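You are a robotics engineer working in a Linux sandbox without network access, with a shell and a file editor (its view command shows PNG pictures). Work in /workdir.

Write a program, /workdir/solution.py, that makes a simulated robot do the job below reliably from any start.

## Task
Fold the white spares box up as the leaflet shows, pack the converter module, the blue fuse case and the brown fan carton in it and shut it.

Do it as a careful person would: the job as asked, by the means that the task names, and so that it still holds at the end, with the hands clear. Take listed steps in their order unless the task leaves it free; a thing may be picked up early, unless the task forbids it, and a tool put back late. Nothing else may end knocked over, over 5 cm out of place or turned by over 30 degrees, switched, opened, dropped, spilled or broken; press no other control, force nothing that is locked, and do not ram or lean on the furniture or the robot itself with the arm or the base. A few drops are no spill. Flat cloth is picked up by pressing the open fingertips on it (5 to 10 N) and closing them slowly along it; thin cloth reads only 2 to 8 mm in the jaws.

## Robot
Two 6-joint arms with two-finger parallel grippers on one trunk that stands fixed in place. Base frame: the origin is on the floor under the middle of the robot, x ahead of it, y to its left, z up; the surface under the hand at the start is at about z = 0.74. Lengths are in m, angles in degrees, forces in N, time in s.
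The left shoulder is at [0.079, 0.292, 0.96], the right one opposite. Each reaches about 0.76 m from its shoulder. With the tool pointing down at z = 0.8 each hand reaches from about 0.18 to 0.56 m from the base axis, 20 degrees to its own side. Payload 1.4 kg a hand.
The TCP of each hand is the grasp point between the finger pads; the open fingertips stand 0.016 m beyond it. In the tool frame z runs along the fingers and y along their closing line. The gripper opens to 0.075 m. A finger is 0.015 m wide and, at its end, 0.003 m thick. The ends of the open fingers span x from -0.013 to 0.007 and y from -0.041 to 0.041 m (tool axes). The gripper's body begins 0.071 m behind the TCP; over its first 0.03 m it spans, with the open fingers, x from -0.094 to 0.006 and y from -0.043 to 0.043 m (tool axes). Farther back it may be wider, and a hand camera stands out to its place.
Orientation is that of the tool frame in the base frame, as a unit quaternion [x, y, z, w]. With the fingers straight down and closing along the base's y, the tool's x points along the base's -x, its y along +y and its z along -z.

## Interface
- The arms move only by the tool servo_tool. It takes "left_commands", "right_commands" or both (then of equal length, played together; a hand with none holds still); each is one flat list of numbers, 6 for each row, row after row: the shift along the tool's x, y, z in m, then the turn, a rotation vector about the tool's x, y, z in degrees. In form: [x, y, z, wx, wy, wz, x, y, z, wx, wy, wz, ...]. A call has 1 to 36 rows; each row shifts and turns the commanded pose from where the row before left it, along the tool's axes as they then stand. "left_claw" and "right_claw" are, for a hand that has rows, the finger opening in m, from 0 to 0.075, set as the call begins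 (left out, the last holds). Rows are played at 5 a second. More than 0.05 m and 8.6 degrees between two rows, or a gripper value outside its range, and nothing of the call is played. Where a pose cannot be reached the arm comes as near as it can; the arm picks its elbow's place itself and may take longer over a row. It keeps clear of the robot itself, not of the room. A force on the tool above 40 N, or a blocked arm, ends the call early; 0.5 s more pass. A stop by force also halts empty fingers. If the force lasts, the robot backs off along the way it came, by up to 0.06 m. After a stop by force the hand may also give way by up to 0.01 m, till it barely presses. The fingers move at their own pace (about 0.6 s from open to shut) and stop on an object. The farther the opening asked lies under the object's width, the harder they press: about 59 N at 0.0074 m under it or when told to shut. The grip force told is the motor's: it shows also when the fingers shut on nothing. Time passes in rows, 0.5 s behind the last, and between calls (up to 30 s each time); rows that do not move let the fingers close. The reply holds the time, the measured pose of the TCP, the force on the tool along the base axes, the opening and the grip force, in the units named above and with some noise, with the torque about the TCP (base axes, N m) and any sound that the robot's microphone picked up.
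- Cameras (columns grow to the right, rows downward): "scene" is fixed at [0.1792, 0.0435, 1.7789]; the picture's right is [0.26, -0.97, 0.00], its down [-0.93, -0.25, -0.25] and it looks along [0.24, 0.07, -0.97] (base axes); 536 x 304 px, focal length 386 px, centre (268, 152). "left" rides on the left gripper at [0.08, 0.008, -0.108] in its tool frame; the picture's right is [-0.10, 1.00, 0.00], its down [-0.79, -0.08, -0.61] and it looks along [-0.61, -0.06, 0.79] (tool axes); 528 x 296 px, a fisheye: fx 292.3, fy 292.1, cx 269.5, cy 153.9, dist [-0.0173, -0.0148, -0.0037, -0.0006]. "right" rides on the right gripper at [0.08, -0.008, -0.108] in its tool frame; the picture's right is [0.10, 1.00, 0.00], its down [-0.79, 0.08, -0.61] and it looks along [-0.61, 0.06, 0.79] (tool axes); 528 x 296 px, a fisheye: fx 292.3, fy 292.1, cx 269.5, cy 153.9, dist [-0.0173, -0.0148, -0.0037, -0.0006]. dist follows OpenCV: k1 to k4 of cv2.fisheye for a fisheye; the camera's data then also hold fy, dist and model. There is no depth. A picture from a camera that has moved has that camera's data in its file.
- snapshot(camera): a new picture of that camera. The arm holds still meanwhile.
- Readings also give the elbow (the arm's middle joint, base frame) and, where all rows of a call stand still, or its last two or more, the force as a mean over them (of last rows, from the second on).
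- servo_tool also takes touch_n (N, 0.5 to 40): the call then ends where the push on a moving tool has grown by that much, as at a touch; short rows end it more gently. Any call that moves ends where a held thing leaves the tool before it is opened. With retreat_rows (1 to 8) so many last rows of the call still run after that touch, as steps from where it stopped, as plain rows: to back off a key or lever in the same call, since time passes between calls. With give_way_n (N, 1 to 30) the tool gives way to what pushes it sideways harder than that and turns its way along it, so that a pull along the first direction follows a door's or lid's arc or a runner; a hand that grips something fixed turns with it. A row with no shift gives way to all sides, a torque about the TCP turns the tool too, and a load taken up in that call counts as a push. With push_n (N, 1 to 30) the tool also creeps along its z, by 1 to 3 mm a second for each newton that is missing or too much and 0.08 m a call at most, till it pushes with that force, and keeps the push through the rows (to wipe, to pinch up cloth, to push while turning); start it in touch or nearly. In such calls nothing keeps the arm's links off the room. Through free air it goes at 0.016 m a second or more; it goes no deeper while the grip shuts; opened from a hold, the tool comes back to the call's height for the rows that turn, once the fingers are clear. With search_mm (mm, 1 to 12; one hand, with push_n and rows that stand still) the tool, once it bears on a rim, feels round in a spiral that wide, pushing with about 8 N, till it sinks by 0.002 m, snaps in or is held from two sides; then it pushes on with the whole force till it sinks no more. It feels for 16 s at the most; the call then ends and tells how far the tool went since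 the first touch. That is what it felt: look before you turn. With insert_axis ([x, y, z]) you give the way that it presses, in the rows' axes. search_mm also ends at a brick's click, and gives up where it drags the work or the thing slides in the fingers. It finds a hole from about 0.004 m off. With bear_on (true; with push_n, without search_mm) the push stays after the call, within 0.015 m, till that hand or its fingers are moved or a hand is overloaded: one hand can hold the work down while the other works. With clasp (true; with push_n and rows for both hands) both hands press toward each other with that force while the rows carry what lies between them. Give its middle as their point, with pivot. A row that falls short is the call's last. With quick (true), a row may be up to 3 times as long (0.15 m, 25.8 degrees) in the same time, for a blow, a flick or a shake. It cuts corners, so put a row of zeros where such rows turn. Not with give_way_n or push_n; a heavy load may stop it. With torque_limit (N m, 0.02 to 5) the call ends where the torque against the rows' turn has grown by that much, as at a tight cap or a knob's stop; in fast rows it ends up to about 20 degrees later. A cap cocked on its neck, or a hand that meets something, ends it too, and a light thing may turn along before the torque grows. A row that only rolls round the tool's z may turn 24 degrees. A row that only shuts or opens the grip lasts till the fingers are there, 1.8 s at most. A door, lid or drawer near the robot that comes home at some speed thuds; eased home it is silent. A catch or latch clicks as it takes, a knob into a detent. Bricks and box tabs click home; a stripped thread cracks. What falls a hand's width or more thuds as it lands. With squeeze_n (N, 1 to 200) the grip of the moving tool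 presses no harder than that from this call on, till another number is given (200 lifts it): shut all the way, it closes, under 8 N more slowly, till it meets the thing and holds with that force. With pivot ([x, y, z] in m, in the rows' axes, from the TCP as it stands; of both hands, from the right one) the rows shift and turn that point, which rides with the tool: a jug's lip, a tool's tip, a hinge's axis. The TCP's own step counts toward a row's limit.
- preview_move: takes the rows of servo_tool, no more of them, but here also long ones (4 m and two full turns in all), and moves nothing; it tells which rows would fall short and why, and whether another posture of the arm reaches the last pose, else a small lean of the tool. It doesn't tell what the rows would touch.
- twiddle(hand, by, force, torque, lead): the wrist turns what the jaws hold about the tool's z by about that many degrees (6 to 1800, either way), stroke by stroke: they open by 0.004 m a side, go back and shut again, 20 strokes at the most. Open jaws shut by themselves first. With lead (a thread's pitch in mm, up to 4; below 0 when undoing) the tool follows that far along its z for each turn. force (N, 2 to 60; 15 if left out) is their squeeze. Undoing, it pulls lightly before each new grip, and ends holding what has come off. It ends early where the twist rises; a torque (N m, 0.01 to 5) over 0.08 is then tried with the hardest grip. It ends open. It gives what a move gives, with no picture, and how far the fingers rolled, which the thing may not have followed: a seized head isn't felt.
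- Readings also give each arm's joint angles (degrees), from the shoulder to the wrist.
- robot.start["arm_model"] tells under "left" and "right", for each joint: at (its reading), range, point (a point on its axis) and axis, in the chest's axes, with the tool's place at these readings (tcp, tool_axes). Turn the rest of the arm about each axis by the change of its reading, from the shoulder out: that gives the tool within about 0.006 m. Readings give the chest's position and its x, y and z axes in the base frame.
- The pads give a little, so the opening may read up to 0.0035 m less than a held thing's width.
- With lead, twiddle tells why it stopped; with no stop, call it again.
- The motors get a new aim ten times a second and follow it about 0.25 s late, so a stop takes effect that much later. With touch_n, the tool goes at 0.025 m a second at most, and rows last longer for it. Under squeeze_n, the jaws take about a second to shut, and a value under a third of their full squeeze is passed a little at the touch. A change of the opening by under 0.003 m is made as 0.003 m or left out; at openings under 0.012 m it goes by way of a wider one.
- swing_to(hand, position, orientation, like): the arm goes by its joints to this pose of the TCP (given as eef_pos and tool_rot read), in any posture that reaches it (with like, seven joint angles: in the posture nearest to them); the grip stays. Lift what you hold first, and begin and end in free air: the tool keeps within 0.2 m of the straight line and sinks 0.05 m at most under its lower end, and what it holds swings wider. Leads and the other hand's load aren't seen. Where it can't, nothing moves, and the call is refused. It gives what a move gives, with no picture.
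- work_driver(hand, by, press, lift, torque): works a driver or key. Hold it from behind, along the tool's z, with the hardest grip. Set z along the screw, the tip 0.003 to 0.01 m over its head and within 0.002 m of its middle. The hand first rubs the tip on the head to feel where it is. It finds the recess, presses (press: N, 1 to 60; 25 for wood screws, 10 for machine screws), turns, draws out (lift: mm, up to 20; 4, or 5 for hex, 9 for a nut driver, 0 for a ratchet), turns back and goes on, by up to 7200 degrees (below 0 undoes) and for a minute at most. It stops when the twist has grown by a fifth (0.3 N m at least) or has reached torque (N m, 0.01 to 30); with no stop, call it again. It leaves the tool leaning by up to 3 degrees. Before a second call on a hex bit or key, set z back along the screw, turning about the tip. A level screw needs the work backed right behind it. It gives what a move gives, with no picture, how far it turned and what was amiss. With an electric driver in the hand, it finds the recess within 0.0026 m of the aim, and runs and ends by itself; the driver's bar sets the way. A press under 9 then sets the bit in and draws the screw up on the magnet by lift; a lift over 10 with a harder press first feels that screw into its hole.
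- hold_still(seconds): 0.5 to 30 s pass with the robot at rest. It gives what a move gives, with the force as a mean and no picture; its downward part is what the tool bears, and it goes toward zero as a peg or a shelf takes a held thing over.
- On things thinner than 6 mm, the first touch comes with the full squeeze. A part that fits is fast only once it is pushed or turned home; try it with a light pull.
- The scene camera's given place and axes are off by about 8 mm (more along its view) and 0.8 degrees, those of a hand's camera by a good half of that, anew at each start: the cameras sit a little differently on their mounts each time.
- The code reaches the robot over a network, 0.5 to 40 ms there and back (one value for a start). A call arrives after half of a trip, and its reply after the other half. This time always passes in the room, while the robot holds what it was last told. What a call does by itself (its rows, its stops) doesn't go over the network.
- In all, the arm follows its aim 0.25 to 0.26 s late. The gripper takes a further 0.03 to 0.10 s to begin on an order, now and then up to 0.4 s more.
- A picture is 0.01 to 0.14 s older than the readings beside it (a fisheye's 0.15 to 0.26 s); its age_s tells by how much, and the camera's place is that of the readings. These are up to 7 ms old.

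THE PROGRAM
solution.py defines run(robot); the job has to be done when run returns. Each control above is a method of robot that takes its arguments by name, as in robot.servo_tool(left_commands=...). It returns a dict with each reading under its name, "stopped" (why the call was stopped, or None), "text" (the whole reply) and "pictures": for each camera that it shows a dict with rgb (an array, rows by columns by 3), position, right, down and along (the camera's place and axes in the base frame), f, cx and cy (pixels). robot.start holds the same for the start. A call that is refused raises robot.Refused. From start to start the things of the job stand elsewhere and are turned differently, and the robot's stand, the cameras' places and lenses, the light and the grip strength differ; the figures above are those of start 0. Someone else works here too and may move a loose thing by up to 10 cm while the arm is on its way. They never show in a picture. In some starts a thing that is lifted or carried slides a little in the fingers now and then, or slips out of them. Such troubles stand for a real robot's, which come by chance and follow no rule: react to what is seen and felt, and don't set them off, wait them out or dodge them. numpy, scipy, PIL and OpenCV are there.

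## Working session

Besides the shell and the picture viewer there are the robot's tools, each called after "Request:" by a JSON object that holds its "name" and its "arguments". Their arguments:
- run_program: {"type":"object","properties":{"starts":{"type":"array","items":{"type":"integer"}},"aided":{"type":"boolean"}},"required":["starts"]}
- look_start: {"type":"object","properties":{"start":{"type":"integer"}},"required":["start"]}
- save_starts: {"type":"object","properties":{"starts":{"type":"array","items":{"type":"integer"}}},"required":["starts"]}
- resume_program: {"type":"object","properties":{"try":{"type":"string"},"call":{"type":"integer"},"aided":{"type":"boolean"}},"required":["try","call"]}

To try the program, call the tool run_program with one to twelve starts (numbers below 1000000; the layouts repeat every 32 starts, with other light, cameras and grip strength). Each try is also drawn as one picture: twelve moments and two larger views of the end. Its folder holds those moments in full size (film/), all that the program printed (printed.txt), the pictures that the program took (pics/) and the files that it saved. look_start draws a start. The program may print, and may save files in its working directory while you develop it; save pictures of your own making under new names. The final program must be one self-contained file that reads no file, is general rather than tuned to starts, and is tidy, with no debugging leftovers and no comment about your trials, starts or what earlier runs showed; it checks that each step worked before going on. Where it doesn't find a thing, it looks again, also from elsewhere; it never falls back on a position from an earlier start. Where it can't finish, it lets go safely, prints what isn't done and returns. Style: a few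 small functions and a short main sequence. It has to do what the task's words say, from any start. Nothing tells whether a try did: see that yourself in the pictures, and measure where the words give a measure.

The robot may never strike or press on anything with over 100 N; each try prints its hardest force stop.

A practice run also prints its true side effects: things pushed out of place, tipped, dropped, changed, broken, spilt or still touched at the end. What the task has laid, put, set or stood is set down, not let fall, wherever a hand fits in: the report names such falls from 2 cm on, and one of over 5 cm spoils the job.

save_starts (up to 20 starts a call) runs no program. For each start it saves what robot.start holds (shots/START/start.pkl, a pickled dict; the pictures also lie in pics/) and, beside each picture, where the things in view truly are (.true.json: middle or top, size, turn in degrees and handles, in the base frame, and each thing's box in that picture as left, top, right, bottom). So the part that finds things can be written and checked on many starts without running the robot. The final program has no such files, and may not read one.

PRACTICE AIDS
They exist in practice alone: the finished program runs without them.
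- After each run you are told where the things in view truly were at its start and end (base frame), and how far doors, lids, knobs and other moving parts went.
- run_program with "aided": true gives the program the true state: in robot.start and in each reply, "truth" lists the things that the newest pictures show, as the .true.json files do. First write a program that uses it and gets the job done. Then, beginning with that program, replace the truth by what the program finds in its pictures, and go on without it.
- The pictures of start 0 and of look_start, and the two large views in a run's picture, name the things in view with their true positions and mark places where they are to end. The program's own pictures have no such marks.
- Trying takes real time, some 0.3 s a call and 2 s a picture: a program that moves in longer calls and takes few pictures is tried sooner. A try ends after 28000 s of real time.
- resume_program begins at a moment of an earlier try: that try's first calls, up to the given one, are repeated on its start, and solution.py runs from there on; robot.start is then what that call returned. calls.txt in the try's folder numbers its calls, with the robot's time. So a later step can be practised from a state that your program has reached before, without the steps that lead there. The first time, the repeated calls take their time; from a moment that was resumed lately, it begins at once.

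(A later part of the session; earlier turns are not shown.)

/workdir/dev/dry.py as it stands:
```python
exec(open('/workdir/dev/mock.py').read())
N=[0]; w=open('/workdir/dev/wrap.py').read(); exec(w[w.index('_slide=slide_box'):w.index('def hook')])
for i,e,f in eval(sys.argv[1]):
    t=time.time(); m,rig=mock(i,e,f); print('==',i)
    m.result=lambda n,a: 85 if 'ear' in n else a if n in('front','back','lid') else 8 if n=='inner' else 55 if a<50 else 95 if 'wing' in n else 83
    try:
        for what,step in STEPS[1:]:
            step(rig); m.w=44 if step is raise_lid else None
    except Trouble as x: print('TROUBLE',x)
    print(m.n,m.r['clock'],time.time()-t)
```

```bash
cd /workdir; cat src/e_move.py src/f_fold.py src/g_front.py
```

```text
# ---------------------------------------------------------------- sliding the box about

STANCES = [(camera, lean) for lean in (0, 20, -20, 35, -32, 45, 55, 62) for camera in (180, 90, -90, -135, 135)]

# Edges to turn the box by: the crease that has to be flat, a point of the edge, the way to push.
TURNING_EDGES = [(name, np.array([sx * x, y, 0]), np.array([sx * way[0], way[1], 0]))
                 for sx, s in ((1, '+'), (-1, '-'))
                 for name, x, y, way in (('inner', 97, -167, -X), ('flap', 88, 305, -X),
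                                         ('wing' + s, 143, 230, -X), ('side' + s, 125, -139, Y))]
MASS_CENTRE, GYRATION = 50 * Y, 140.0   # of the blank


def stroke(hand, start, end, press, stances=STANCES):
    """Press the shut fingers on a point and draw them along to another; tells whether the arm reaches that far."""
    def way(stance):
        camera, lean = stance
        return [tip_at(p, pointing(outward + camera, lean, outward)) for p in np.linspace(start, end, 4)]

    outward = hand.radial((start + end) / 2)
    stance = hand.choose(stances, way)
    if stance is None:
        return False
    first, *rest = way(stance)
    hand.travel(raised(first, 50), gap=0)
    hand.settle(raised(first, 12), within=4)
    hand.go(first, press=press, step=5)
    hand.go(*rest, press=press, step=12)
    lead = np.zeros(3)
    for _ in range(3):
        lag = (end - apply(hand.pose, FINGERTIP)) * (1, 1, 0)
        if 4 < np.linalg.norm(lag) < 45:
            lead += 0.8 * lag
            hand.go(pose(lead) @ rest[-1], press=press, step=12)
    hand.lift(60, gap=0)
    return True


def crowding(rig, places, margin=10):
    """How much the box, at these places (x, y, yaw), would crowd the leaflet, the parts and the table's edge."""
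    outline = carried(folded(rig.angles), OWNER, RIM)[::3]
    parts = [part.pose[:3, 3] for part in rig.parts if part.pose is not None]
    total = 0.0
    for place in places:
        rim = apply(on_table(*place), outline)
        total += 5 * max(0, rim[:, 0].max() + margin - rig.table.far)
        total += 5 * max(0, rig.table.edge + 25 + margin - rim[:, 0].mean())
        total += sum(max(0, 45 + margin - np.linalg.norm(rim - part, axis=1).min()) for part in parts)
    return total


def pushes(rig, frame, turn):
    """The strokes on an edge that begin a turn of the box, each with the pose it leaves; the freest first."""
    found = []
    for name, point, way in TURNING_EDGES:
        lever = np.cross(point - MASS_CENTRE, way)[2]
        after = frame @ turn_about(MASS_CENTRE + np.cross(Z, way) * GYRATION ** 2 / lever, Z, np.clip(turn, -25, 25))
        start, end = apply(frame, point - 20 * way), apply(after, point - 3 * way)
        if lever * turn > 0 and rig.angles[name] < 4 and rig.table.bears(start) and rig.table.bears(end):
            found.append((crowding(rig, [place_of(after)], 35) - abs(lever) / 10, start, end, after))
    return [push[1:] for push in sorted(found, key=lambda push: push[0])]


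def plan_turn(rig, here, goal):
    """The freest spot at which to turn the box on its way to a goal, and by how much."""
    def cost(plan):
        spot, turn = plan
        route = np.array([here, [*spot, here[2]], [*spot, here[2] + turn], [*goal[:2], here[2] + turn]])
        length = np.abs(np.diff(route, axis=0)).sum() + 2000 * (not pushes(rig, on_table(*route[1]), turn))
        return crowding(rig, np.linspace(route[:-1], route[1:], 5).reshape(-1, 3), 30) + length

    least = wrap(goal[2] - here[2])
    spots = [here[:2], *itertools.product(np.arange(max(310, rig.table.edge + 70), 470, 30), (190, 240, 290))]
    return min(itertools.product(spots, (least, least - 360 * np.sign(least))), key=cost)


def turn_box(rig, turn):
    """Push on an edge far from the box's middle, so that it turns; tells whether one was in reach."""
    for start, end, after in pushes(rig, rig.frame, turn):
        if stroke(rig.left, start, end, 3.5, STANCES[:20]):
            rig.frame = after
            return True
    return False


def slide_box(rig, spot):
    """Press a finger on the floor and draw the box to a spot."""
    move = np.r_[spot - rig.frame[:2, 3], 0]
    start = rig.frame[:3, 3] + CARD * Z + X * np.clip(420 - rig.frame[0, 3] - move[0] / 2, -45, 45)
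    if not stroke(rig.left, start, start + move, 5, STANCES[:15]):
        raise Trouble('the box is out of reach')
    rig.frame = pose(move) @ rig.frame


def shift_box(rig, x, y, slack=1.0):
    """Bring the box to a place, its lid to the left; a little short of it or askew if the leaflet is near."""
    places = [np.array([x - back, y, yaw]) for back in (0, 8, 16, 30, 50) for yaw in (0, 5, 9)]
    goal = min(places, key=lambda place: crowding(rig, [place]) + x - place[0] + place[2] / 2)
    for _ in range(24):
        here = place_of(rig.frame)
        if abs(wrap(goal[2] - here[2])) > 4 * slack:
            spot, turn = plan_turn(rig, here, goal)
            if np.hypot(*(here[:2] - spot)) > 25 or not turn_box(rig, turn):
                slide_box(rig, np.array(spot))
        elif abs(goal[0] - here[0]) > 10 * slack or abs(goal[1] - here[1]) > 15 * slack:
            slide_box(rig, goal[:2])
        else:
            return
        rig.inspect(rig.left)
    raise Trouble("the box doesn't slide to where it can be worked")


# ---------------------------------------------------------------- moving the parts

FAR_SPOT = np.array([640, 130, TABLE])


def look_for(rig, part):
    """Find a part from near by; if it isn't where it was, search the table and the box for it."""
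    def found(spot, around, distance, reach):
        hand = rig.hand_for(spot)
        beyond = spot + rot(Z, hand.radial(spot) + around) @ X * 40
        return hand.view(beyond, around, distance) and part.find(hand.photo(), spot, reach)

    last = [] if part.pose is None else [part.pose[:3, 3]]
    for around, spot in itertools.product((0, 50, -50), [*last, *PART_SPOTS, rig.frame[:3, 3], FAR_SPOT]):
        if found(spot, around, 290, 260):
            if np.linalg.norm(part.pose[:3, 3] - spot) < 25 or found(part.pose[:3, 3], around, 270, 50):
                return
    raise Trouble(f'the {part.name} is not to be found')


def free_spot(rig, part, nearest, farthest):
    """A place near a part that is in easy reach, out of the box's way and apart from the other parts."""
    cells, here = grid(Table.XS, Table.YS, TABLE), part.pose[:3, 3]
    reach = rig.right.distance(cells)
    score = 3 * np.minimum(rig.table.inland, 55) - np.linalg.norm(cells - here, axis=2) / 8
    for other in rig.parts:
        if other is not part and other.pose is not None:
            apart = np.linalg.norm(np.linspace(here, cells, 6)[1:] - other.pose[:3, 3], axis=3)
            score += np.minimum(apart.min(axis=0), 85) + np.minimum(apart[-1], 110)
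    score[(reach > farthest) | (reach < nearest) | (cells[..., 0] < 290) | (cells[..., 1] > -120)] = -np.inf
    return cells.reshape(-1, 3)[score.argmax()]


def drag(rig, part, spot):
    """Press a finger on a part and draw it to a spot, or as far that way as the arm can."""
    here = part.pose[:3, 3]
    hand, ahead = rig.hand_for(here), unit(spot - here)
    finger = part.size[2] * Z + ahead * (7 if hand.distance(here) < 600 else -3)
    for end in (spot, (here + spot) / 2, here + 40 * ahead):
        if stroke(hand, here + finger, end + finger, 5):
            part.pose = pose(end - here) @ part.pose
            return
    raise Trouble(f'the {part.name} is out of reach')


def gather_parts(rig):
    """Draw the parts that are in the box's way or too far off to free spots."""
    def astray(part):
        return part.pose[1, 3] > -95 or rig.right.distance(part.pose[:3, 3]) > 535

    for part in rig.parts:
        if part.pose is None:
            look_for(rig, part)
    for _ in range(9):
        strays = [part for part in rig.parts if astray(part)]
        if not strays:
            return rig.right.park()
        part = min(strays, key=lambda p: p.pose[0, 3] + 2 * p.pose[1, 3])
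        look_for(rig, part)
        if astray(part):
            drag(rig, part, free_spot(rig, part, 320, 505))
            look_for(rig, part)
    raise Trouble("the parts can't be cleared out of the box's way")


def make_room(rig):
    rig.inspect(rig.left)
    shift_box(rig, max(380, rig.table.edge + 45), 250)
    gather_parts(rig)
    rig.inspect(rig.left)


# ---------------------------------------------------------------- sides, wings and flap

# Where each crease is worked: a point on it, the bearings of its panel and of the camera, the panel's length.
CREASES = {'side+': ((101.5, 0), 0, 90, 53.5), 'side-': ((-101.5, 0), 180, 90, 53.5),
           'wing+': ((97, 225), 0, 90, 45), 'wing-': ((-97, 225), 180, 90, 45),
           'flap': ((0, 287.5), 90, 180, 46.7)}


def section(hand, origin, outward, camera, way, leans=(0, 10, -10), finger='inner'):
    """The section across a crease in which the hand gets through some way points most easily."""
    cuts = [Section(hand, origin, outward, camera + turn, lean, finger) for turn in (0, 180) for lean in leans]
    cut = hand.choose(cuts, lambda c: [c.pose(*point) for point in way])
    if cut is None:
        raise Trouble(f'the {hand.name} hand does not reach the crease')
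    return cut


def straddle(cut, inward, height, tilt=0):
    """Bring the open fingers down on both sides of a panel whose edge stands that high."""
    cut.settle((inward, height + 13, OPEN, tilt), gap=OPEN)
    if height > 8:
        cut.follow((inward, 10, OPEN, tilt), step=16)


def ratchet(cut, length, angle, squeeze, seconds):
    """Raise a panel a little: hold its crease down with one finger, catch its edge with the other, and tilt."""
    edge = length * cos(angle) + 1.5 * sin(angle)
    inward, tilt = min(68 - edge, 22), -4.5 if angle < 6 else 0
    gap = inward + edge - 1
    straddle(cut, inward, length * sin(angle), tilt)
    cut.go((inward, 3, OPEN, tilt, 3), step=5)
    cut.go((inward - 2, 3, gap, tilt, 3), gap=gap, still=1)
    cut.go((inward + 2, 3, gap, tilt, 22))
    cut.go((inward + 2, 3, gap - 3, tilt, 22), gap=0, squeeze=squeeze, still=4)
    gap = max(cut.hand.gap, 17)
    cut.go((inward - 6, 3, gap - 6, 18, 22), (inward - 12, 3, gap - 14, 36, 22), turn=5, still=2)
    if cut.hand.gap > 2:
        cut.hand.rig.wait(seconds)
    gap = min(cut.hand.gap + 10, OPEN)
    cut.go((inward - 12, 3, gap, 36, 9), gap=gap, still=1)
    cut.go((inward - 12, 3, OPEN, 25, 5), gap=OPEN, still=1)
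    cut.go((inward - 12, 3, OPEN, 0, 2), (inward - 10, 60, OPEN, 0))


def overfold(cut, length, angle, flat):
    """Close the fingers on a half raised panel till it lies far over, so that it springs back to about upright."""
    inward = min(52 if flat else 46, 70 - length * cos(angle) - 1.5 * sin(angle))
    press = 15 if flat else 22
    closing = [(inward + 8, 5), (inward + 6, 17), (inward + 2, 28), (40, 28), (34, 28), (29, 27)]
    closing += [(27, 18), (26, 12)] if flat else [(25.5, 26)]
    straddle(cut, inward, length * sin(angle))
    cut.go((inward + 3, 3, OPEN, 0, 3), step=5)
    cut.go((inward + 5, 3, OPEN, 3, press))
    for gap, tilt in closing:
        cut.go((inward + 5, 3, gap, tilt, press), gap=gap, squeeze=200 if gap > 28 else 12, still=1)
    cut.hand.rig.wait(30)
    for gap, tilt in [(29, 25)] * flat + [(36, 28), (50, 28), (62, 19), (OPEN, 5)]:
        cut.go((inward, 3, gap, tilt, 0.6 * press), gap=gap)
    cut.go((inward, 3, OPEN, 0), (inward, 70, OPEN, 0))


def fold_up(rig, name, least, x, y):
    """With the box at a place, fold a side, a wing or the flap until it stays at that angle or more."""
    origin, outward, camera, length = CREASES[name]
    above, slack = (25, 85, OPEN, 0), 1.0
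    for _ in range(14):
        angle = rig.angles[name]
        if angle >= least:
            return
        shift_box(rig, x, y, slack)
        cut = section(rig.left, origin, outward, camera, [above, (18, 3, OPEN, -5), (6, 3, 45, 36), (50, 3, 30, 28)])
        cut.hover(*above)
        if angle < 50:
            ratchet(cut, length, angle, 10 if 6 <= angle <= 30 else 15, 20)
        else:
            overfold(cut, length, angle, least > 85)
        cut.review((30, 120, OPEN, 0), (name, max(0, angle - 15), min(angle + 50, 110)))
        slack = 1.8
    raise Trouble(f"the box's {name} doesn't stay up")


def fold_sides(rig):
    fold_up(rig, 'side+', 80, max(380, rig.table.edge + 45), 250)
    fold_up(rig, 'side-', 80, max(420, rig.table.edge + 115), 250)


def crease_lid(rig):
    fold_up(rig, 'wing+', 90, max(385, rig.table.edge + 45), 50)
    fold_up(rig, 'wing-', 90, max(415, rig.table.edge + 90), 50)
    fold_up(rig, 'flap', 78, max(415, rig.table.edge + 90), 50)


# ---------------------------------------------------------------- the ears

def fold_ear(rig, sx, sy):
    """Pinch an ear and twist it far inward, so that it springs back to lie across the box."""
    def at(angle, up=33, out=0):
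        along = np.array([-sx * sin(angle), sy * cos(angle), 0])
        normal = np.array([sx * cos(angle), sy * sin(angle), 0])
        side = pose([101.5 * sx, 0, CARD / 2], rot(sx * Y, 6 * min(1, angle / 69)))
        point = np.array([0, 78.2 * sy, up]) + 44 * along + out * normal
        return rig.frame @ side @ tip_at(point, pointing(bearing(sx * along)))

    hand, name = rig.left, ('front' if sy < 0 else 'back') + ' ear' + ('+' if sx > 0 else '-')
    for _ in range(4):
        start = rig.angles[name]
        if start >= 78:
            return
        aside = 12 * cos(start)
        hand.travel(at(start, 85, aside), 55)
        rig.look(hand)
        hand.settle(at(start, out=aside), step=15)
        hand.go(at(start), gap=0, still=4)
        hand.go(*map(at, np.linspace(start, 142, 25)[1:]))
        rig.wait(30)
        hand.go(*map(at, (127, 112, 95, 88)))
        hand.go(at(88), gap=30, still=2)
        hand.go(at(88, 95), still=2)
        if not rig.see(hand.photo(), [(name, 0, 100)]):
            rig.inspect(hand, (name, 0, 100))
    raise Trouble(f"the box's {name} doesn't stay in")


def hold_down(rig, spot, lean, toward, camera, press):
    """Hold the box with the right hand; the bearings count from the way out from its shoulder."""
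    outward = rig.right.radial(apply(rig.frame, [*spot, 0])) - place_of(rig.frame)[2]
    rig.right.press_on(tip_at([*spot, CARD], pointing(outward + camera, lean, outward + toward)), press)


def fold_ears(rig):
    shift_box(rig, max(400, rig.table.edge + 80), 270)
    rig.left.park()
    hold_down(rig, (0, -172), 30, 0, 90, 10)
    for corner in ((1, 1), (1, -1), (-1, 1)):
        fold_ear(rig, *corner)
    rig.right.lift(80)
    hold_down(rig, (55, -175), 42, 40, 220, 10)
    fold_ear(rig, -1, -1)
    rig.right.lift(80)
    rig.right.park()
    rig.inspect(rig.left)


# ---------------------------------------------------------------- the front wall and its roll

WEDGE = -58   # the tilt of the tool that gets one finger under a low panel


FRONT_CREASE, TOP_CREASE = (0, CARD / 2), (-53, CARD / 2)   # as (inward, up) from the front crease, lying flat


def lift_inner_edge(rig):
    """Crease the inner wall a little, so that a finger gets under its edge."""
    cut = Section(rig.left, (-10, -134.5), -90, 180, 20)
    for _ in range(3):
        cut.hover(25, 90, OPEN, 0)
        ratchet(cut, 58.8, 0, 13, 1)
        cut.review((25, 110, OPEN, 0), ('inner', 0, 30))
        if rig.angles['inner'] >= 5:
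            return
    raise Trouble("the inner wall's edge doesn't come off the table")


def hold_floor(rig):
    rig.left.press_on(tip_at([-10, 35, CARD], pointing(180, 15, -90)), 22)


def wedge_under(cut):
    """Slide the outer finger under the inner wall's raised edge."""
    cut.hover(-128, 70, OPEN, WEDGE)
    cut.settle((-128, 12, OPEN, WEDGE))
    cut.follow((-120, 4, OPEN, WEDGE), (-102, 3, OPEN, WEDGE), step=5)


def draw_out(cut, *way):
    """Stop pushing and back the hand away from the front panel."""
    cut.hand.trim = np.zeros(6)
    cut.go(*[(inward, up, cut.hand.gap, WEDGE) for inward, up in way])


def crease_front(rig, cut):
    """Lift the whole front panel, so that its wall stays a little off the table."""
    hold_floor(rig)
    wedge_under(cut)
    cut.swing(FRONT_CREASE, 92, 68, OPEN, WEDGE)
    rig.wait(10)
    draw_out(cut, (-70, 60), (-135, 55), (-190, 80))
    rig.angles.update(front=32.0, top=9.0, inner=5.0)


def crease_top(rig, cut):
    """With the front wall held flat, turn the rest far over; unless that crease is the softer, the roll jams."""
    rig.left.press_on(tip_at([-20, -117, CARD], pointing(180, 36, -90)), 22)
    rig.angles.update(front=0.0)
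    wedge_under(cut)
    cut.follow((-90, 5, 50, WEDGE))
    cut.swing(TOP_CREASE, 36, 104, 32, WEDGE)
    rig.wait(30)
    draw_out(cut, (-60, 36), (-85, 25), (-135, 55), (-190, 80))
    rig.left.lift(70)
    rig.angles.update(front=10.0, top=58.0, inner=5.0)


def raise_front(cut):
    """Push the front wall upright with the outer finger; it springs back to stand at a slant."""
    cut.hand.travel(cut.pose(-150, 60, OPEN, WEDGE))
    cut.settle((-85, 12, OPEN, WEDGE))
    cut.follow((-62, 5, OPEN, WEDGE), (-45, 7, OPEN, WEDGE))
    cut.swing(FRONT_CREASE, 42, 85, OPEN, WEDGE)
    cut.hand.rig.wait(20)
    draw_out(cut, (-30, 48), (-90, 50))


def roll_over(cut):
    """Draw the inner wall over the ears and down with the inner finger; the outer one joins in at the end."""
    cut.settle((-38, 83, OPEN, -15))
    cut.follow((-12, 83, OPEN, -15), (10, 82, OPEN, -15), (25, 78, OPEN, -15), (29, 68, OPEN, -15),
               (31, 56, 66, -13), again=1)
    cut.follow((31, 44, 54, -12), (28, 34, 44, -10), (22, 25, 34, -8), (15, 18, 24, -3), again=2)


def pinch_home(cut):
    """Pinch the two walls together low down, so that the tabs come over their slots."""
    hand = cut.hand
    hand.trim = np.zeros(6)
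    cut.go((11, 16, 15, 0, 6), gap=15, still=2)
    cut.go((8.4, 16, 10, 0, 6), gap=0, squeeze=30, still=5)
    pinched = hand.pose
    for press in (12, 19, 19, 19):
        hand.go(pinched, press=press)
        hand.rig.wait(12)
        if press > 12 and hand.gap < 11:
            break
    hand.go(pinched, still=2)
    hand.go(pinched, gap=36, still=3)
    hand.lift(90)


def front_stands(rig):
    """Whether the front wall has stayed up: no card shows over the table just outside it."""
    before = dict(rig.angles, front=50.0, top=56.0, inner=30.0)
    rig.angles.update({name: LOCKED for name in NAMES if name.startswith(('front', 'top', 'inner', 'side'))})
    rig.inspect(rig.left, at=(0, -70, 0))
    pixels = rig.picture.project(apply(rig.frame, grid(np.arange(-80, 81, 4), [-98, -102, -106], 48)))
    kinds = map_coordinates(rig.picture.kinds(1.0), [pixels[..., 1], pixels[..., 0]], order=0)
    if kinds[rig.picture.shows(pixels)].sum() < 0:
        rig.loose = branch('front ear+') + branch('front ear-')
        return True
    rig.angles, rig.loose = before, branch('front')
    return False


def press_roll(rig):
    """Press the top of the rolled wall with both open fingers; tells whether both tabs have clicked."""
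    for y in (-77, -74.5, -79.5):
        if rig.clicks < 2 or y == -77:
            rig.left.press_on(tip_at([0, y, 57], pointing(90, 3)), 22, OPEN, tip_at([0, -55, 160], pointing(90, -12)))
            rig.wait(12)
            rig.left.lift(70, still=2)
    return rig.clicks >= 2


def fold_front(rig):
    shift_box(rig, max(400, rig.table.edge + 80), 176)
    lift_inner_edge(rig)
    cut = Section(rig.right, (-10, -81.5), -90, 180, 20, 'outer')
    crease_front(rig, cut)
    crease_top(rig, cut)
    roll_front(rig)


def roll_front(rig):
    standing, rig.loose = False, branch('front')
    for _ in range(4):
        hold_floor(rig)
        rig.right.travel(rig.frame @ tip_at([-10, -130, 165], pointing(180, 15, 110)), OPEN)
        rig.look(rig.right)
        outer, inner = (Section(rig.right, (-10, -81.5), -90, 180, 20, finger) for finger in ('outer', 'inner'))
        if standing:
            inner.settle((26, 70, 46, 0), gap=46)
            inner.follow((26, 16, 46, 0), (15, 16, 24, 0))
        else:
            rig.clicks = 0
            raise_front(outer)
            roll_over(inner)
        pinch_home(inner)
        standing = front_stands(rig)
        if standing and press_roll(rig):
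            break
    if not front_stands(rig):
        raise Trouble("the front wall's tabs don't catch")
```

```bash
cd /workdir; cat src/h_pack.py src/z_main.py; cat dev/wrap.py
```

```text
# ---------------------------------------------------------------- packing

SLOTS = [((42, 32), 180), ((-42, 32), 180), ((0, -28), 270)]   # each part's place, and the camera's bearing there
OVER_WALL = 76   # how far a part is lifted to clear the walls


def side_grip(camera, lean):
    """The tool's pose, from the middle of a part's underside, that grips it across the camera's bearing."""
    return tip_at([0, 0, 6], pointing(camera, lean), (6.5 * np.sign(lean), 0, TIP))


def holds(hand, part):
    return hand.laden and hand.gap < part.size[1] + 5


def pick_up(rig, part, leans):
    """Grip a part with one of these leans of the tool and lift it a little; gives the lean."""
    hand = rig.right
    options = list(itertools.product(range(0, 360, part.symmetry), leans))
    for _ in range(6):
        look_for(rig, part)
        seen = part.pose
        option = hand.choose(options, lambda o: [raised(seen @ side_grip(*o), z) for z in (0, 75)])
        if not option:
            drag(rig, part, free_spot(rig, part, 390, 450))
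            continue
        hand.travel(raised(seen @ side_grip(*option), 75), OPEN, over=100)
        if part.find(hand.photo(), seen[:3, 3], 20) and np.abs(to_vector(inv(seen) @ part.pose)).max() < 15:
            grip = part.pose @ side_grip(*option)
            hand.settle(raised(grip, 22), gap=part.size[1] + 20)
            hand.go(grip, step=8)
            hand.go(grip, gap=0, squeeze=25, still=6)
            hand.go(raised(grip, 30), step=12)
            if holds(hand, part):
                return option[1]
            hand.lift(50, gap=OPEN)
    raise Trouble(f"the {part.name} can't be picked up")


def put_in(rig, part, grip):
    """Carry a part over the front wall and set it down; tells whether it stayed in the fingers all the way."""
    hand = rig.right
    hand.travel(raised(rig.frame @ grip, OVER_WALL), over=OVER_WALL + 22)
    if holds(hand, part):
        down = rig.look(hand) @ grip
        hand.settle(raised(down, OVER_WALL - 10))
        hand.settle(raised(down, 14), step=15)
        hand.go(down, press=2, step=5, still=1)
    held = holds(hand, part)
    hand.go(hand.pose, gap=hand.gap + 11, still=3)
    hand.lift(90 if held else 20, still=2)
    return held


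def pack(rig, part, slot, camera):
    """Put a part in its place in the box."""
    def grip(lean):
        return pose([*slot, CARD]) @ side_grip(camera, lean)

    hand = rig.right
    for _ in range(4):
        leans = [lean for lean in (24, 14, 0, 29) if hand.ease([raised(rig.frame @ grip(lean), z) for z in (0, 90)]) > 1]
        held = put_in(rig, part, grip(pick_up(rig, part, leans)))
        if held:
            part.pose = rig.frame @ pose([*slot, 0])
            look_for(rig, part)
            if np.abs((inv(rig.look(hand)) @ part.pose)[:2, 3] - slot).max() < 9:
                return
    raise Trouble(f"the {part.name} doesn't get to its place in the box")


def pack_parts(rig):
    for part, (slot, camera) in zip(rig.parts, SLOTS):
        pack(rig, part, slot, camera)


# ---------------------------------------------------------------- the lid

def raise_lid(rig):
    """Pinch the flap and swing the lid upright, while the other hand holds the floor down."""
    def at(angle, gap=3):
        tilt = 0.44 * angle
        return (-204 * cos(angle) + 20 * sin(tilt) + gap / 2 * cos(tilt),
                CARD / 2 + 204 * sin(angle) + 20 * cos(tilt) - gap / 2 * sin(tilt), gap, tilt)

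    hold_down(rig, (0, -10), 20, 0, 90, 15)
    cut = section(rig.left, (0, 81.5), 90, 180, [at(angle) for angle in (0, 30, 60, 90)], (25, 35, 15))
    inward, up, *_ = at(0, 40)
    cut.hover(inward, 110, 40, 0)
    cut.settle(at(0, 40), step=15)
    cut.go(at(0), gap=0, still=3)
    cut.go(*map(at, np.linspace(0, 90, 13)[1:]), step=15)
    rig.wait(25)
    cut.go(*map(at, (80, 71, 62)), step=15)
    cut.go(at(62, 50), gap=50, still=1)
    inward, up, *_ = at(62, 50)
    cut.go((inward + 25, up + 65, 50, 15))
    rig.angles.update(back=30.0, lid=18.0, flap=55.0)
    rig.left.park()
    rig.right.lift(110)
    look_at_lid(rig, rig.right)


def look_at_lid(rig, hand):
    rig.inspect(hand, ('back', 0, 95), ('lid', 0, 95), ('flap', 20, 100), at=(0, 60, 50))


def shut_lid(rig):
    """The left hand pushes the lid over from behind; the right one keeps the box from sliding and tucks the flap in."""
    pusher = Section(rig.left, (0, 0), -90, 180, 25, 'outer')
    tucker = Section(rig.right, (0, 0), -90, 180, 20)
    pusher.hover(120, 270, OPEN, 10)
    pusher.go((290, 260, OPEN, 30), (290, 170, OPEN, 45))
    tucker.hover(-120, 110, 3, -45)
    tucker.go((-95, 35, 3, -45), gap=0)
    tucker.settle((-88, 35, 3, -45))
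    tucker.go((-85, 35, 3, -45))
    pusher.go((235, 115, OPEN, 45))
    pusher.follow(*[(y, z, OPEN, 45) for y, z in ((150, 110), (100, 110), (62, 100), (45, 88), (36, 80))], step=20)
    rig.wait(10)
    tucker.go((-130, 45, 3, -40), (-135, 88, 3, -14))
    if rig.angles['flap'] < 57:
        pusher.follow((34, 77, OPEN, 45), again=2)
        tucker.follow(*[(y, z, 3, -14) for y, z in ((-110, 90), (-95, 82), (-80, 71), (-68, 63), (-56, 63))], again=1)
        rig.wait(20)
        tucker.follow((-80, 72, 3, -14), (-110, 90, 3, -25))
    tucker.follow((-105, 108, 3, -30))
    pusher.follow((34, 75, OPEN, 45), again=3)
    tucker.follow(*[(y, z, 3, -30) for y, z in ((-82, 93), (-70, 87), (-61, 83), (-63, 72), (-65, 61))], again=1)
    pusher.follow((34, 66, OPEN, 45), again=2)
    tucker.go((-90, 70, 3, -30), (-130, 100, 3, -20))
    pusher.follow((34, 60, OPEN, 45), (34, 55, OPEN, 45), again=2)
    rig.wait(30)
    pusher.go((50, 80, OPEN, 45), (80, 150, OPEN, 45))
    rig.angles.update(back=88.0, lid=90.0, flap=88.0)
    rig.left.park()
    look_at_lid(rig, rig.right)


# ---------------------------------------------------------------- the job

def let_go(rig):
    """Set down what a hand carries, open the fingers and draw both hands back."""
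    for hand in rig.hands:
        with contextlib.suppress(Trouble, rig.robot.Refused):
            if hand.laden and hand is rig.right:
                lower = apply(hand.pose, FINGERTIP)[2] - TABLE - 6
                hand.go(raised(hand.pose, -lower), press=2, step=8)
            hand.go(hand.pose, gap=min(hand.gap + 15, OPEN), still=3)
            hand.lift(60)
            hand.park()


STEPS = [('finding the box and the parts', survey),
         ('making room', make_room),
         ('raising the sides', fold_sides),
         ('folding the ears in', fold_ears),
         ('rolling the front wall over', fold_front),
         ("creasing the lid's wings and flap", crease_lid),
         ('raising the lid', raise_lid),
         ('packing the parts', pack_parts),
         ('shutting the lid', shut_lid)]


def run(robot):
    rig = Rig(robot)
    for done, (_, step) in enumerate(STEPS):
        try:
            step(rig)
        except (Trouble, robot.Refused) as trouble:
            let_go(rig)
            print(f"Stopped: {trouble}. Not done: {', '.join(what for what, _ in STEPS[done:])}.")
            return
    for hand in rig.hands:
        hand.park()
    print('The box is folded, packed and shut.')
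exec(open('/workdir/dev/lib.py').read())
import traceback
OUT=open('out.txt','w',buffering=1); _print=print
def print(*a): _print(*a,file=OUT)
TRUTH={}; LOG=[]; PICS=[]; N=[0]; FRESH=set(); T0=time.time(); VERB=[0]; CHEAT=[0]
def note(r):
    if r.get('truth') is not None: FRESH.clear()
    for t in r.get('truth') or []:
        k=SHORT.get(t['name'],t['name']); TRUTH[k]=t; FRESH.add(k)
def tang(keys=None,fresh=True): return ' '.join('%s %.0f'%(k,t['now']) for k,t in TRUTH.items() if 'now' in t and (k in keys.split() if keys else abs(t['now'])>1.5) and (k in FRESH or not fresh))
_call=Rig.call
def call(self,tool,**kw):
    r=_call(self,tool,**kw); N[0]+=1; note(r)
    st=r.get('stopped') or ' '.join(k+str(v)[:150] for k,v in r.items() if 'out of reach' in k)
    if st: print(N[0],'STOP',st.split(';')[0][:200],[f.name+':%d'%f.lineno for f in traceback.extract_stack()[-5:-2]])
    if r.get('heard'): print(N[0],'HEARD',r['heard'])
    LOG.append(dict(n=N[0],tool=tool,kw={k:v for k,v in kw.items() if 'commands' not in k},r={k:v for k,v in r.items() if k not in('pictures','text','truth')},poses=[h.pose for h in self.hands],cmds=[h.command for h in self.hands],
        ang={k:t['now'] for k,t in TRUTH.items() if 'now' in t and k in FRESH},box=TRUTH.get('box'),frame=self.frame,by=[f.name for f in traceback.extract_stack()[-7:-1]]))
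    if tool=='snapshot':
        c=kw['camera']; h={h.name:h for h in self.hands}.get(c)
        PICS.append(dict(n=N[0],cam=c,data=r['pictures'][c],camera=None if h is None else h.pose@h.mount,pose=None if h is None else h.pose,gap=h and h.gap,white=h and h.white,truth={k:TRUTH[k] for k in FRESH},frame=self.frame,angles=dict(self.angles)))
    return r
Rig.call=call
_fit=fit_box; FITS=[]
def fit_box(*a,**k):
    r=_fit(*a,**k); FITS.append(r); return r
_see=Rig.see
def see(self,picture,creases=(),**k):
    FITS.clear(); ok=_see(self,picture,creases,**k); PICS[-1].update(ok=ok,creases=creases,fit=FITS[-1]); e=''; bad=not ok or len(FITS)>(2 if creases else 1)
    if 'box' in FRESH:
        d=to_vector(inv(tframe(TRUTH['box']))@self.frame); e='e'+str(np.round(d[[0,1,2,5]]).astype(int))
        w=['%s %.0f/%.0f'%(ABB[n],a,TRUTH[ABB[n]]['now']) for n,a in self.angles.items() if ABB[n] in FRESH and (abs(a-TRUTH[ABB[n]]['now'])>9 or n in [c[0] for c in creases])]
        e+=' '+' '.join(w)
    else: e=' '.join('%s %.0f'%(ABB[c[0]],self.angles[c[0]]) for c in creases)
    if CHEAT[0] and ok:
        for n,a in list(self.angles.items()):
            if ABB[n] in FRESH and a!=0 and n not in('front','top','inner') and abs(a-TRUTH[ABB[n]]['now'])>7: self.angles[n]=TRUTH[ABB[n]]['now']; e+=' CHEAT '+ABB[n]; bad=True
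    if bad or creases or VERB[0]: print(N[0],PICS[-1]['cam'][0],'see' if ok else 'MISS',[(f[2],round(float(f[3]),2)) for f in FITS[-(9 if bad else 1):]],np.round(place_of(self.frame)).astype(int),e)
    return ok
Rig.see=see
def save(rig,tag):
    robot=rig.robot; rig.robot=None; rd=rig.readings; rig.readings=None
    st=dict(rig={k:v for k,v in rig.__dict__.items() if k not in('left','right','hands','parts','table','picture')},table=rig.table and rig.table.__dict__,parts=[p.pose for p in rig.parts],hands=[{k:v for k,v in h.__dict__.items() if k not in('rig','arm')} for h in rig.hands],arms=[h.arm.__dict__ for h in rig.hands],n=N[0],truth=TRUTH)
    pickle.dump(st,open('state_%d.pkl'%N[0],'wb')); rig.robot=robot; rig.readings=rd
    print('##',N[0],tag,'t=%.0f real %.0f'%(rd['clock'],time.time()-T0),tang(fresh=False))
def resumed(robot,*cands):
    for run,n in cands:
        L=pickle.load(open(glob.glob('/workdir/runs/%s*/log.pkl'%run)[0],'rb')); l=[l for l in L['log'] if l['n']==n][0]
        if 'clock' in l['r']: same=np.allclose(l['r']['left_eef_pos']+l['r']['right_eef_pos'],robot.start.get('left_eef_pos',[9]*3)+robot.start.get('right_eef_pos',[9]*3),atol=.0015)
        else:
            p=[p for p in L['pics'] if p['n']==n][0]; q=robot.start.get('pictures',{}).get(p['cam']); same=q is not None and np.allclose(p['data']['position'],q['position'],atol=.0015)
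        if len(cands)==1 or same: print('resumed',run,n); return restore(robot,run,n)
    raise Exception('no state')
def restore(robot,run,n):
    st=pickle.load(open(glob.glob('/workdir/runs/%s*/state_%d.pkl'%(run,n))[0],'rb')); rig=Rig.__new__(Rig); rig.loose=[]; rig.clicks=0; rig.__dict__.update(st['rig']); rig.robot=robot; rig.hands=[]
    rig.table=Table.__new__(Table); rig.table.__dict__.update(st['table']); rig.parts=spare_parts()
    for p,T in zip(rig.parts,st['parts']): p.pose=T
    for d,a in zip(st['hands'],st['arms']):
        h=Hand.__new__(Hand); h.__dict__.update(d); h.rig=rig; h.arm=Arm.__new__(Arm); h.arm.__dict__.update(a); rig.hands.append(h)
    rig.left,rig.right=rig.hands; N[0]=n; TRUTH.update(st['truth']); rig.readings=robot.start; note(robot.start)
    if 'clock' not in robot.start: rig.readings=[l['r'] for l in pickle.load(open(glob.glob('/workdir/runs/%s*/log.pkl'%run)[0],'rb'))['log'] if l['n']<=n and 'clock' in l['r']][-1]
    return rig
def dump():
    for p in PICS:
        p['data']=dict(p['data']); p['data']['rgb']=cv2.imencode('.png',p['data']['rgb'])[1]
    pickle.dump(dict(log=LOG,pics=PICS),open('log.pkl','wb'))
def parts(rig):
    o=[]
    for p in rig.parts:
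        t=TRUTH.get(p.name); o.append('%s %s/%s'%(p.name.split()[0],None if p.pose is None else np.round(place_of(p.pose)),t and np.round([t['centre'][0]*1000,t['centre'][1]*1000,t['yaw']])))
    print(*o)
_drag=drag
def drag(rig,part,spot): print(N[0],'drag',part.name,np.round(part.pose[:2,3]),spot[:2]); _drag(rig,part,spot)
_slide=slide_box
def slide_box(rig,spot): print(N[0],'slide',np.round(place_of(rig.frame)),np.round(spot)); _slide(rig,spot)
_turn=turn_box
def turn_box(rig,d): a=place_of(rig.frame); r=_turn(rig,d); print(N[0],'turn',np.round(a),round(d),r,np.round(place_of(rig.frame))); return r

def hook(name):
    f=globals()[name]
    def g(*a,**k):
        r=f(*a,**k); rig=a[0] if isinstance(a[0],Rig) else a[0].hand.rig; save(rig,name+('' if r is None else '=%s'%r)); return r
    globals()[name]=g
for name in('crease_top','raise_front','roll_over','pinch_home','press_roll','front_stands'): hook(name)
def steps(rig,first=0,last=99):
    for what,step in STEPS[first:last]:
        step(rig); save(rig,step.__name__)
        if step.__name__ in('survey','make_room','pack_parts'): parts(rig)
        if step.__name__=='survey': print('table',rig.table.edge,rig.table.far)
def run(robot):
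    try: main(robot)
    except Trouble as t: print('TROUBLE',t)
    except Exception: print(traceback.format_exc())
    finally: dump()
```

```bash
cd /workdir; time python3 dev/dry.py '[(18,265,750)]' | grep -v "slide\|turn" | tail -40; cat dev/lib.py | head -60; cat dev/sm.py
```

```text
== 18
646 1697.8000000000002 5.843982696533203
import glob,pickle,time,json,sys,os
SRC=os.environ.get('SRC','/workdir/src')
exec(compile(''.join(open(f).read() for f in sorted(glob.glob(SRC+'/[a-z]*_*.py'))),'ALL','exec'))
np.set_printoptions(precision=1,suppress=True,linewidth=220)
KEY=dict(zip('fw wt iw bw lid fl sR efR ebR wR sL efL ebL wL'.split(),NAMES[1:])); ABB={v:k for k,v in KEY.items()}
SHORT={'white spares box left side':'sL','white spares box right side':'sR','white spares box left front ear':'efL','white spares box right front ear':'efR',
'white spares box left back ear':'ebL','white spares box right back ear':'ebR','white spares box front wall':'fw','white spares box wall top':'wt','white spares box inner wall':'iw',
'white spares box back wall':'bw','white spares box lid':'lid','white spares box left lid wing':'wL','white spares box right lid wing':'wR','white spares box lid flap':'fl','white spares box':'box'}
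def draw(p,frame,angles,tag=''):
    im=p.data['rgb'][:,:,::-1].copy(); im[p.free==0]+=np.uint8([40,0,0])*(im[p.free==0]<200); e=Edges(p,frame,angles); f,seen,n,br=e.find(p,frame,angles,2.5)
    for u,k in zip(p.project(e.points(frame,angles)),f): cv2.circle(im,(int(u[0]*16),int(u[1]*16)),16,(255,0,0) if k else (0,0,255),-1,cv2.LINE_AA,4)
    cv2.putText(im,tag,(4,14),0,.5,(0,255,0),1); return im
def sheet(ims,c=3,f='/workdir/v/m.png',size=(528,296)):
    ims=[cv2.resize(i,size) if size else i for i in ims]
    while len(ims)%c: ims.append(ims[0]*0)
    cv2.imwrite(f,np.vstack([np.hstack(ims[i:i+c]) for i in range(0,len(ims),c)]))
def shot_truth(i):
    T={}
    for f in glob.glob('/workdir/shots/%d/pics/*.true.json'%i):
        d=json.load(open(f)); d=d if isinstance(d,list) else d.get('things',d)
        for t in d: T[SHORT.get(t['name'],t['name'])]=t
    return T
def tframe(t): return on_table(t['centre'][0]*1000,t['centre'][1]*1000,t['yaw'])
def load(run):
    L=pickle.load(open(glob.glob('/workdir/runs/%s*/log.pkl'%run)[0],'rb'))
    for p in L['pics']:
        p['data']['rgb']=cv2.imdecode(p['data']['rgb'],1); p['pic']=Picture(p['data'],p['camera'],p.get('white'))
        if p['pose'] is not None:
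            gap=1000*[l for l in L['log'] if l['n']<=p['n'] and 'clock' in l['r']][-1]['r'][p['cam']+'_finger_gap'] if 'gap' not in p else p['gap']
            for side in(1,-1): p['pic'].cover(apply(p['pose'],(FINGER+[0,gap/2,0])*[1,side,1]))
            p['pic'].cover(apply(p['pose'],PALM))
    return L
"""sm.py run [first last]: short summary of out.txt"""
import sys,glob,re
a,b=(int(x) for x in sys.argv[2:4]) if len(sys.argv)>3 else (0,1e9)
for f in sorted(glob.glob('/workdir/runs/%s*/out.txt'%sys.argv[1])):
    o=[];last=None;n=0
    for l in open(f):
        l=l.strip(); m=re.match(r'(?:## )?(\d+) ',l)
        if m: n=int(m.group(1))
        if not a<=n<=b: continue
        if l.startswith('##'): w=l.split(); o.append('\n #%s %s %s'%(w[1],w[2],w[3])); last=None
        elif 'STOP' in l:
            why='F40' if 'force on' in l else 'blk' if 'blocked' in l else 'left' if 'held' in l or 'left the' in l else 'reach' if 'reach' in l else l[9:70]
            o.append('%d!%s(%s)'%(n,why,','.join(x for x in re.findall(r"'(\w+):",l) if x not in('go','play','act','wait'))))
        elif 'MISS' in l: o.append('%dMISS'%n)
        elif ' see ' in l:
            for k,e,t in re.findall(r'(\w+) (-?\d+)/(-?\d+)',l): o.append((k+':' if k!=last else '')+(t if abs(int(e)-int(t))<4 else '%s/%s@%d'%(e,t,n))); last=k
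        elif ' slide ' in l: o.append('S')
        elif ' turn ' in l: o.append('T')
        elif ' drag ' in l: o.append('D'+l.split()[2][:2])
        elif l.startswith(('conv','table')): pass
        else: o.append(l[:150])
    print(f.split('/')[-2],' '.join(o))
real	0m6.155s
user	0m6.287s
sys	0m0.045s
```

Request:
{"name": "resume_program", "arguments": {"try": "086_start18", "call": 596, "aided": true}}

```text
start 18: the program ran to its end; ended at 2455 s after 571 calls; force stops 1, the hardest at 40 N; side effects: none; picture: runs/090_start18/film.png
truly, at the start (base frame, m): white spares box middle [0.455, 0.14, 0.741], turned -30.0 degrees; converter module middle [0.678, 0.03, 0.749], turned -93.0 degrees; white spares box inside top [0.456, 0.141, 0.743], turned -30.0 degrees; blue fuse case middle [0.359, -0.141, 0.749], turned -110.0 degrees; brown fan carton middle [0.497, -0.165, 0.749], turned 82.0 degrees; white spares box inner wall middle [0.371, -0.005, 0.741], turned to -0.0 degrees (shut 90.0, open 0.0); white spares box left front ear middle [0.291, 0.111, 0.741], turned to -0.0 degrees (shut 90.0, open 0.0); white spares box left side middle [0.344, 0.204, 0.741], turned to 0.0 degrees (shut 90.0, open 0.0); white spares box wall top middle [0.386, 0.02, 0.741], turned to -0.0 degrees (shut 90.0, open 0.0); white spares box front wall middle [0.401, 0.046, 0.741], turned to -0.0 degrees (shut 90.0, open 0.0); white spares box left back ear middle [0.398, 0.297, 0.741], turned to 0.0 degrees (shut 90.0, open 0.0); white spares box right front ear middle [0.512, -0.017, 0.741], turned to -0.0 degrees (shut 90.0, open 0.0); white spares box back wall middle [0.509, 0.234, 0.741], turned to -0.0 degrees (shut 90.0, open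 0.0); white spares box left lid wing middle [0.461, 0.384, 0.741], turned to 0.0 degrees (shut 90.0, open 0.0); white spares box right side middle [0.566, 0.076, 0.741], turned to 0.0 degrees (shut 90.0, open 0.0); white spares box lid middle [0.561, 0.323, 0.741], turned to 0.0 degrees (shut 90.0, open 0.0)
truly, at the end (base frame, m): white spares box middle [0.424, 0.016, 0.741], turned 0.0 degrees; converter module middle [0.471, 0.047, 0.752], turned 180.0 degrees; white spares box inside top [0.424, 0.017, 0.743], turned 0.0 degrees; blue fuse case middle [0.382, 0.046, 0.752], turned -180.0 degrees; brown fan carton middle [0.422, -0.014, 0.752], turned -179.0 degrees; white spares box lid flap middle [0.422, 0.263, 0.879], turned to 63.1 degrees (shut 90.0, open 0.0); white spares box right lid wing middle [0.519, 0.197, 0.831], turned to 92.9 degrees (shut 90.0, open 0.0); white spares box lid middle [0.423, 0.206, 0.812], turned to 7.9 degrees (shut 90.0, open 0.0); white spares box left lid wing middle [0.328, 0.196, 0.831], turned to 95.7 degrees (shut 90.0, open 0.0); white spares box right back ear middle [0.496, 0.097, 0.769], turned to 84.6 degrees (shut 90.0, open 0.0); white spares box back wall middle [0.423, 0.121, 0.754], turned to 28.5 degrees (shut 90.0, open 0.0); white spares box left back ear middle [0.351, 0.096, 0.769], turned to 84.1 degrees (shut 90.0, open 0.0); white spares box right side middle [0.526, 0.016, 0.768], turned to 89.0 degrees (shut 90.0, open 0.0); white spares box left side middle [0.322, 0.015, 0.768], turned to 89.0 degrees (shut 90.0, open 0.0); white spares box wall top middle [0.425, -0.063, 0.795], turned to 85.7 degrees (shut 90.0, open 0.0); leaflet middle [0.857, 0.177, 0.873], turned -89.0 degrees
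truly, parts that move: white spares box inner wall turns from 90 (shut) to 0 (open) degrees: -0 at the start, -0 to 109 on the way, 93.5 at the end; white spares box left front ear turns from 90 (shut) to 0 (open) degrees: -0 at the start, -0 to 110.1 on the way, 89.6 at the end; white spares box left side turns from 90 (shut) to 0 (open) degrees: 0 at the start, 0 to 91.7 on the way, 89 at the end; white spares box wall top turns from 90 (shut) to 0 (open) degrees: -0 at the start, -0 to 94.5 on the way, 85.7 at the end; white spares box front wall turns from 90 (shut) to 0 (open) degrees: -0 at the start, -0 to 89.9 on the way, 89.5 at the end; white spares box left back ear turns from 90 (shut) to 0 (open) degrees: 0 at the start, 0 to 88 on the way, 84.1 at the end; white spares box right front ear turns from 90 (shut) to 0 (open) degrees: -0 at the start, -0 to 108.7 on the way, 89.6 at the end; white spares box back wall turns from 90 (shut) to 0 (open) degrees: -0 at the start, -1.4 to 68.5 on the way, 28.5 at the end
```

```bash
cd /workdir; cat runs/090*/out.txt | cut -c1-220
```

```text
resumed 086_start18 596
## 639 raise_front t=1357 real 42 iw 6 wt 55 fw 49 efR 84 efL 84 ebL 83 sL 80 sR 81 ebR 84
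## 673 roll_over t=1387 real 65 iw 66 wt 94 fw 89 efR 90 efL 90 ebL 83 sL 90 sR 90 ebR 84
## 682 pinch_home t=1423 real 94 iw 104 wt 76 fw 90 efR 90 efL 90 ebL 83 sL 88 sR 88 ebR 84
## 686 front_stands=True t=1432 real 101 iw 103 wt 76 fw 90 efR 90 efL 90 ebL 83 sL 88 sR 89 ebR 84
696 HEARD click, click
## 698 press_roll=True t=1457 real 116 iw 94 wt 85 fw 90 efR 90 efL 90 ebL 83 sL 89 sR 89 ebR 84
## 700 front_stands=True t=1461 real 118 iw 94 wt 85 fw 90 efR 90 efL 90 ebL 83 sL 89 sR 89 ebR 84
## 700 front t=1461 real 118 iw 94 wt 85 fw 90 efR 90 efL 90 ebL 83 sL 89 sR 89 ebR 84
700 slide [400. 185.  -3.] [385  50]
717 turn [391.  91.  -6.] 6 True [388.  92.   0.]
719 slide [383.  87.  -1.] [385  50]
744 l see [(108, 0.69)] [389  62  -2] e[-8  5 -3  1] wR 16/16
755 STOP stopped in row 7 (left hand): the force on the tool passed its limit at 40 N (the readings are from after the stop) ['ratchet:1195', 'go:769', 'play:632']
763 l see [(107, 0.7)] [389  62  -2] e[-8  5 -3  1] wR 26/26
780 l see [(121, 0.68)] [384  59  -1] e[-8  5 -4  0] wR 31/31
797 l see [(126, 0.71)] [380  56   1] e[-8  5 -3  1] wR 38/37
814 l see [(100, 0.67)] [381  56   1] e[-7  6 -1  1] wR 74/74
816 l MISS [(95, 0.65), (95, 0.65), (95, 0.65)] [381  56   1] e[-7  6 -1  1] 
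846 l MISS [(77, 0.59), (118, 0.55), (77, 0.59), (119, 0.56), (77, 0.59), (118, 0.55)] [382  56   1] e[-7  7 -3  0] wR 74/97
848 l MISS [(63, 0.61), (72, 0.64), (64, 0.62), (72, 0.64), (16, 0.13), (16, 0.12)] [382  56   1] e[-7  7 -3  0] wR 74/97
850 l see [(244, 0.89)] [379  50   2] e[-10   0   1   1] 
850 slide [379.  50.   2.] [415  50]
875 l see [(120, 0.75)] [407  54   3] e[-7  8 -1  1] wL 21/22
892 l see [(135, 0.73)] [410  51   2] e[-8  9 -1  1] wL 30/28
909 l see [(132, 0.74)] [415  49   2] e[-7  8 -1  2] wL 36/34
926 l see [(131, 0.77)] [415  49   1] e[-7  9  0  1] wL 74/74
952 l see [(159, 0.78)] [413  46   1] e[-9  6 -1  1] wL 95/96
969 l see [(132, 0.69)] [414  40   1] e[-9  5 -3  1] fl 14/20
985 l see [(137, 0.73)] [415  28   1] e[-8  5 -2  1] fl 28/30
1002 l see [(131, 0.68)] [416  25   1] e[-9  5 -2  1] fl 71/72
1026 l MISS [(95, 0.61), (125, 0.6), (95, 0.61), (125, 0.6), (95, 0.61), (125, 0.6)] [417  26   1] e[-8  5 -2  1] fl 71/90
1028 l see [(89, 0.69), (90, 0.7)] [418  26   1] e[-7  5  0  1] fl 71/90 CHEAT fl
## 1028 crease_lid t=2165 real 580 iw 94 wt 85 fw 90 efR 90 efL 90 ebL 82 wL 96 sL 89 sR 89 fl 90 ebR 83 wR 93
1051 r see [(131, 0.77), (251, 0.86)] [413  22   1] e[-11   6  -2   1] bw 25/28 lid 15/8 CHEAT lid
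## 1051 raise_lid t=2234 real 631 iw 94 wt 86 fw 90 efR 90 efL 90 ebL 84 wL 96 sL 89 sR 89 lid 8 bw 28 fl 63 ebR 85 wR 93
TROUBLE the brown fan carton is not to be found
```

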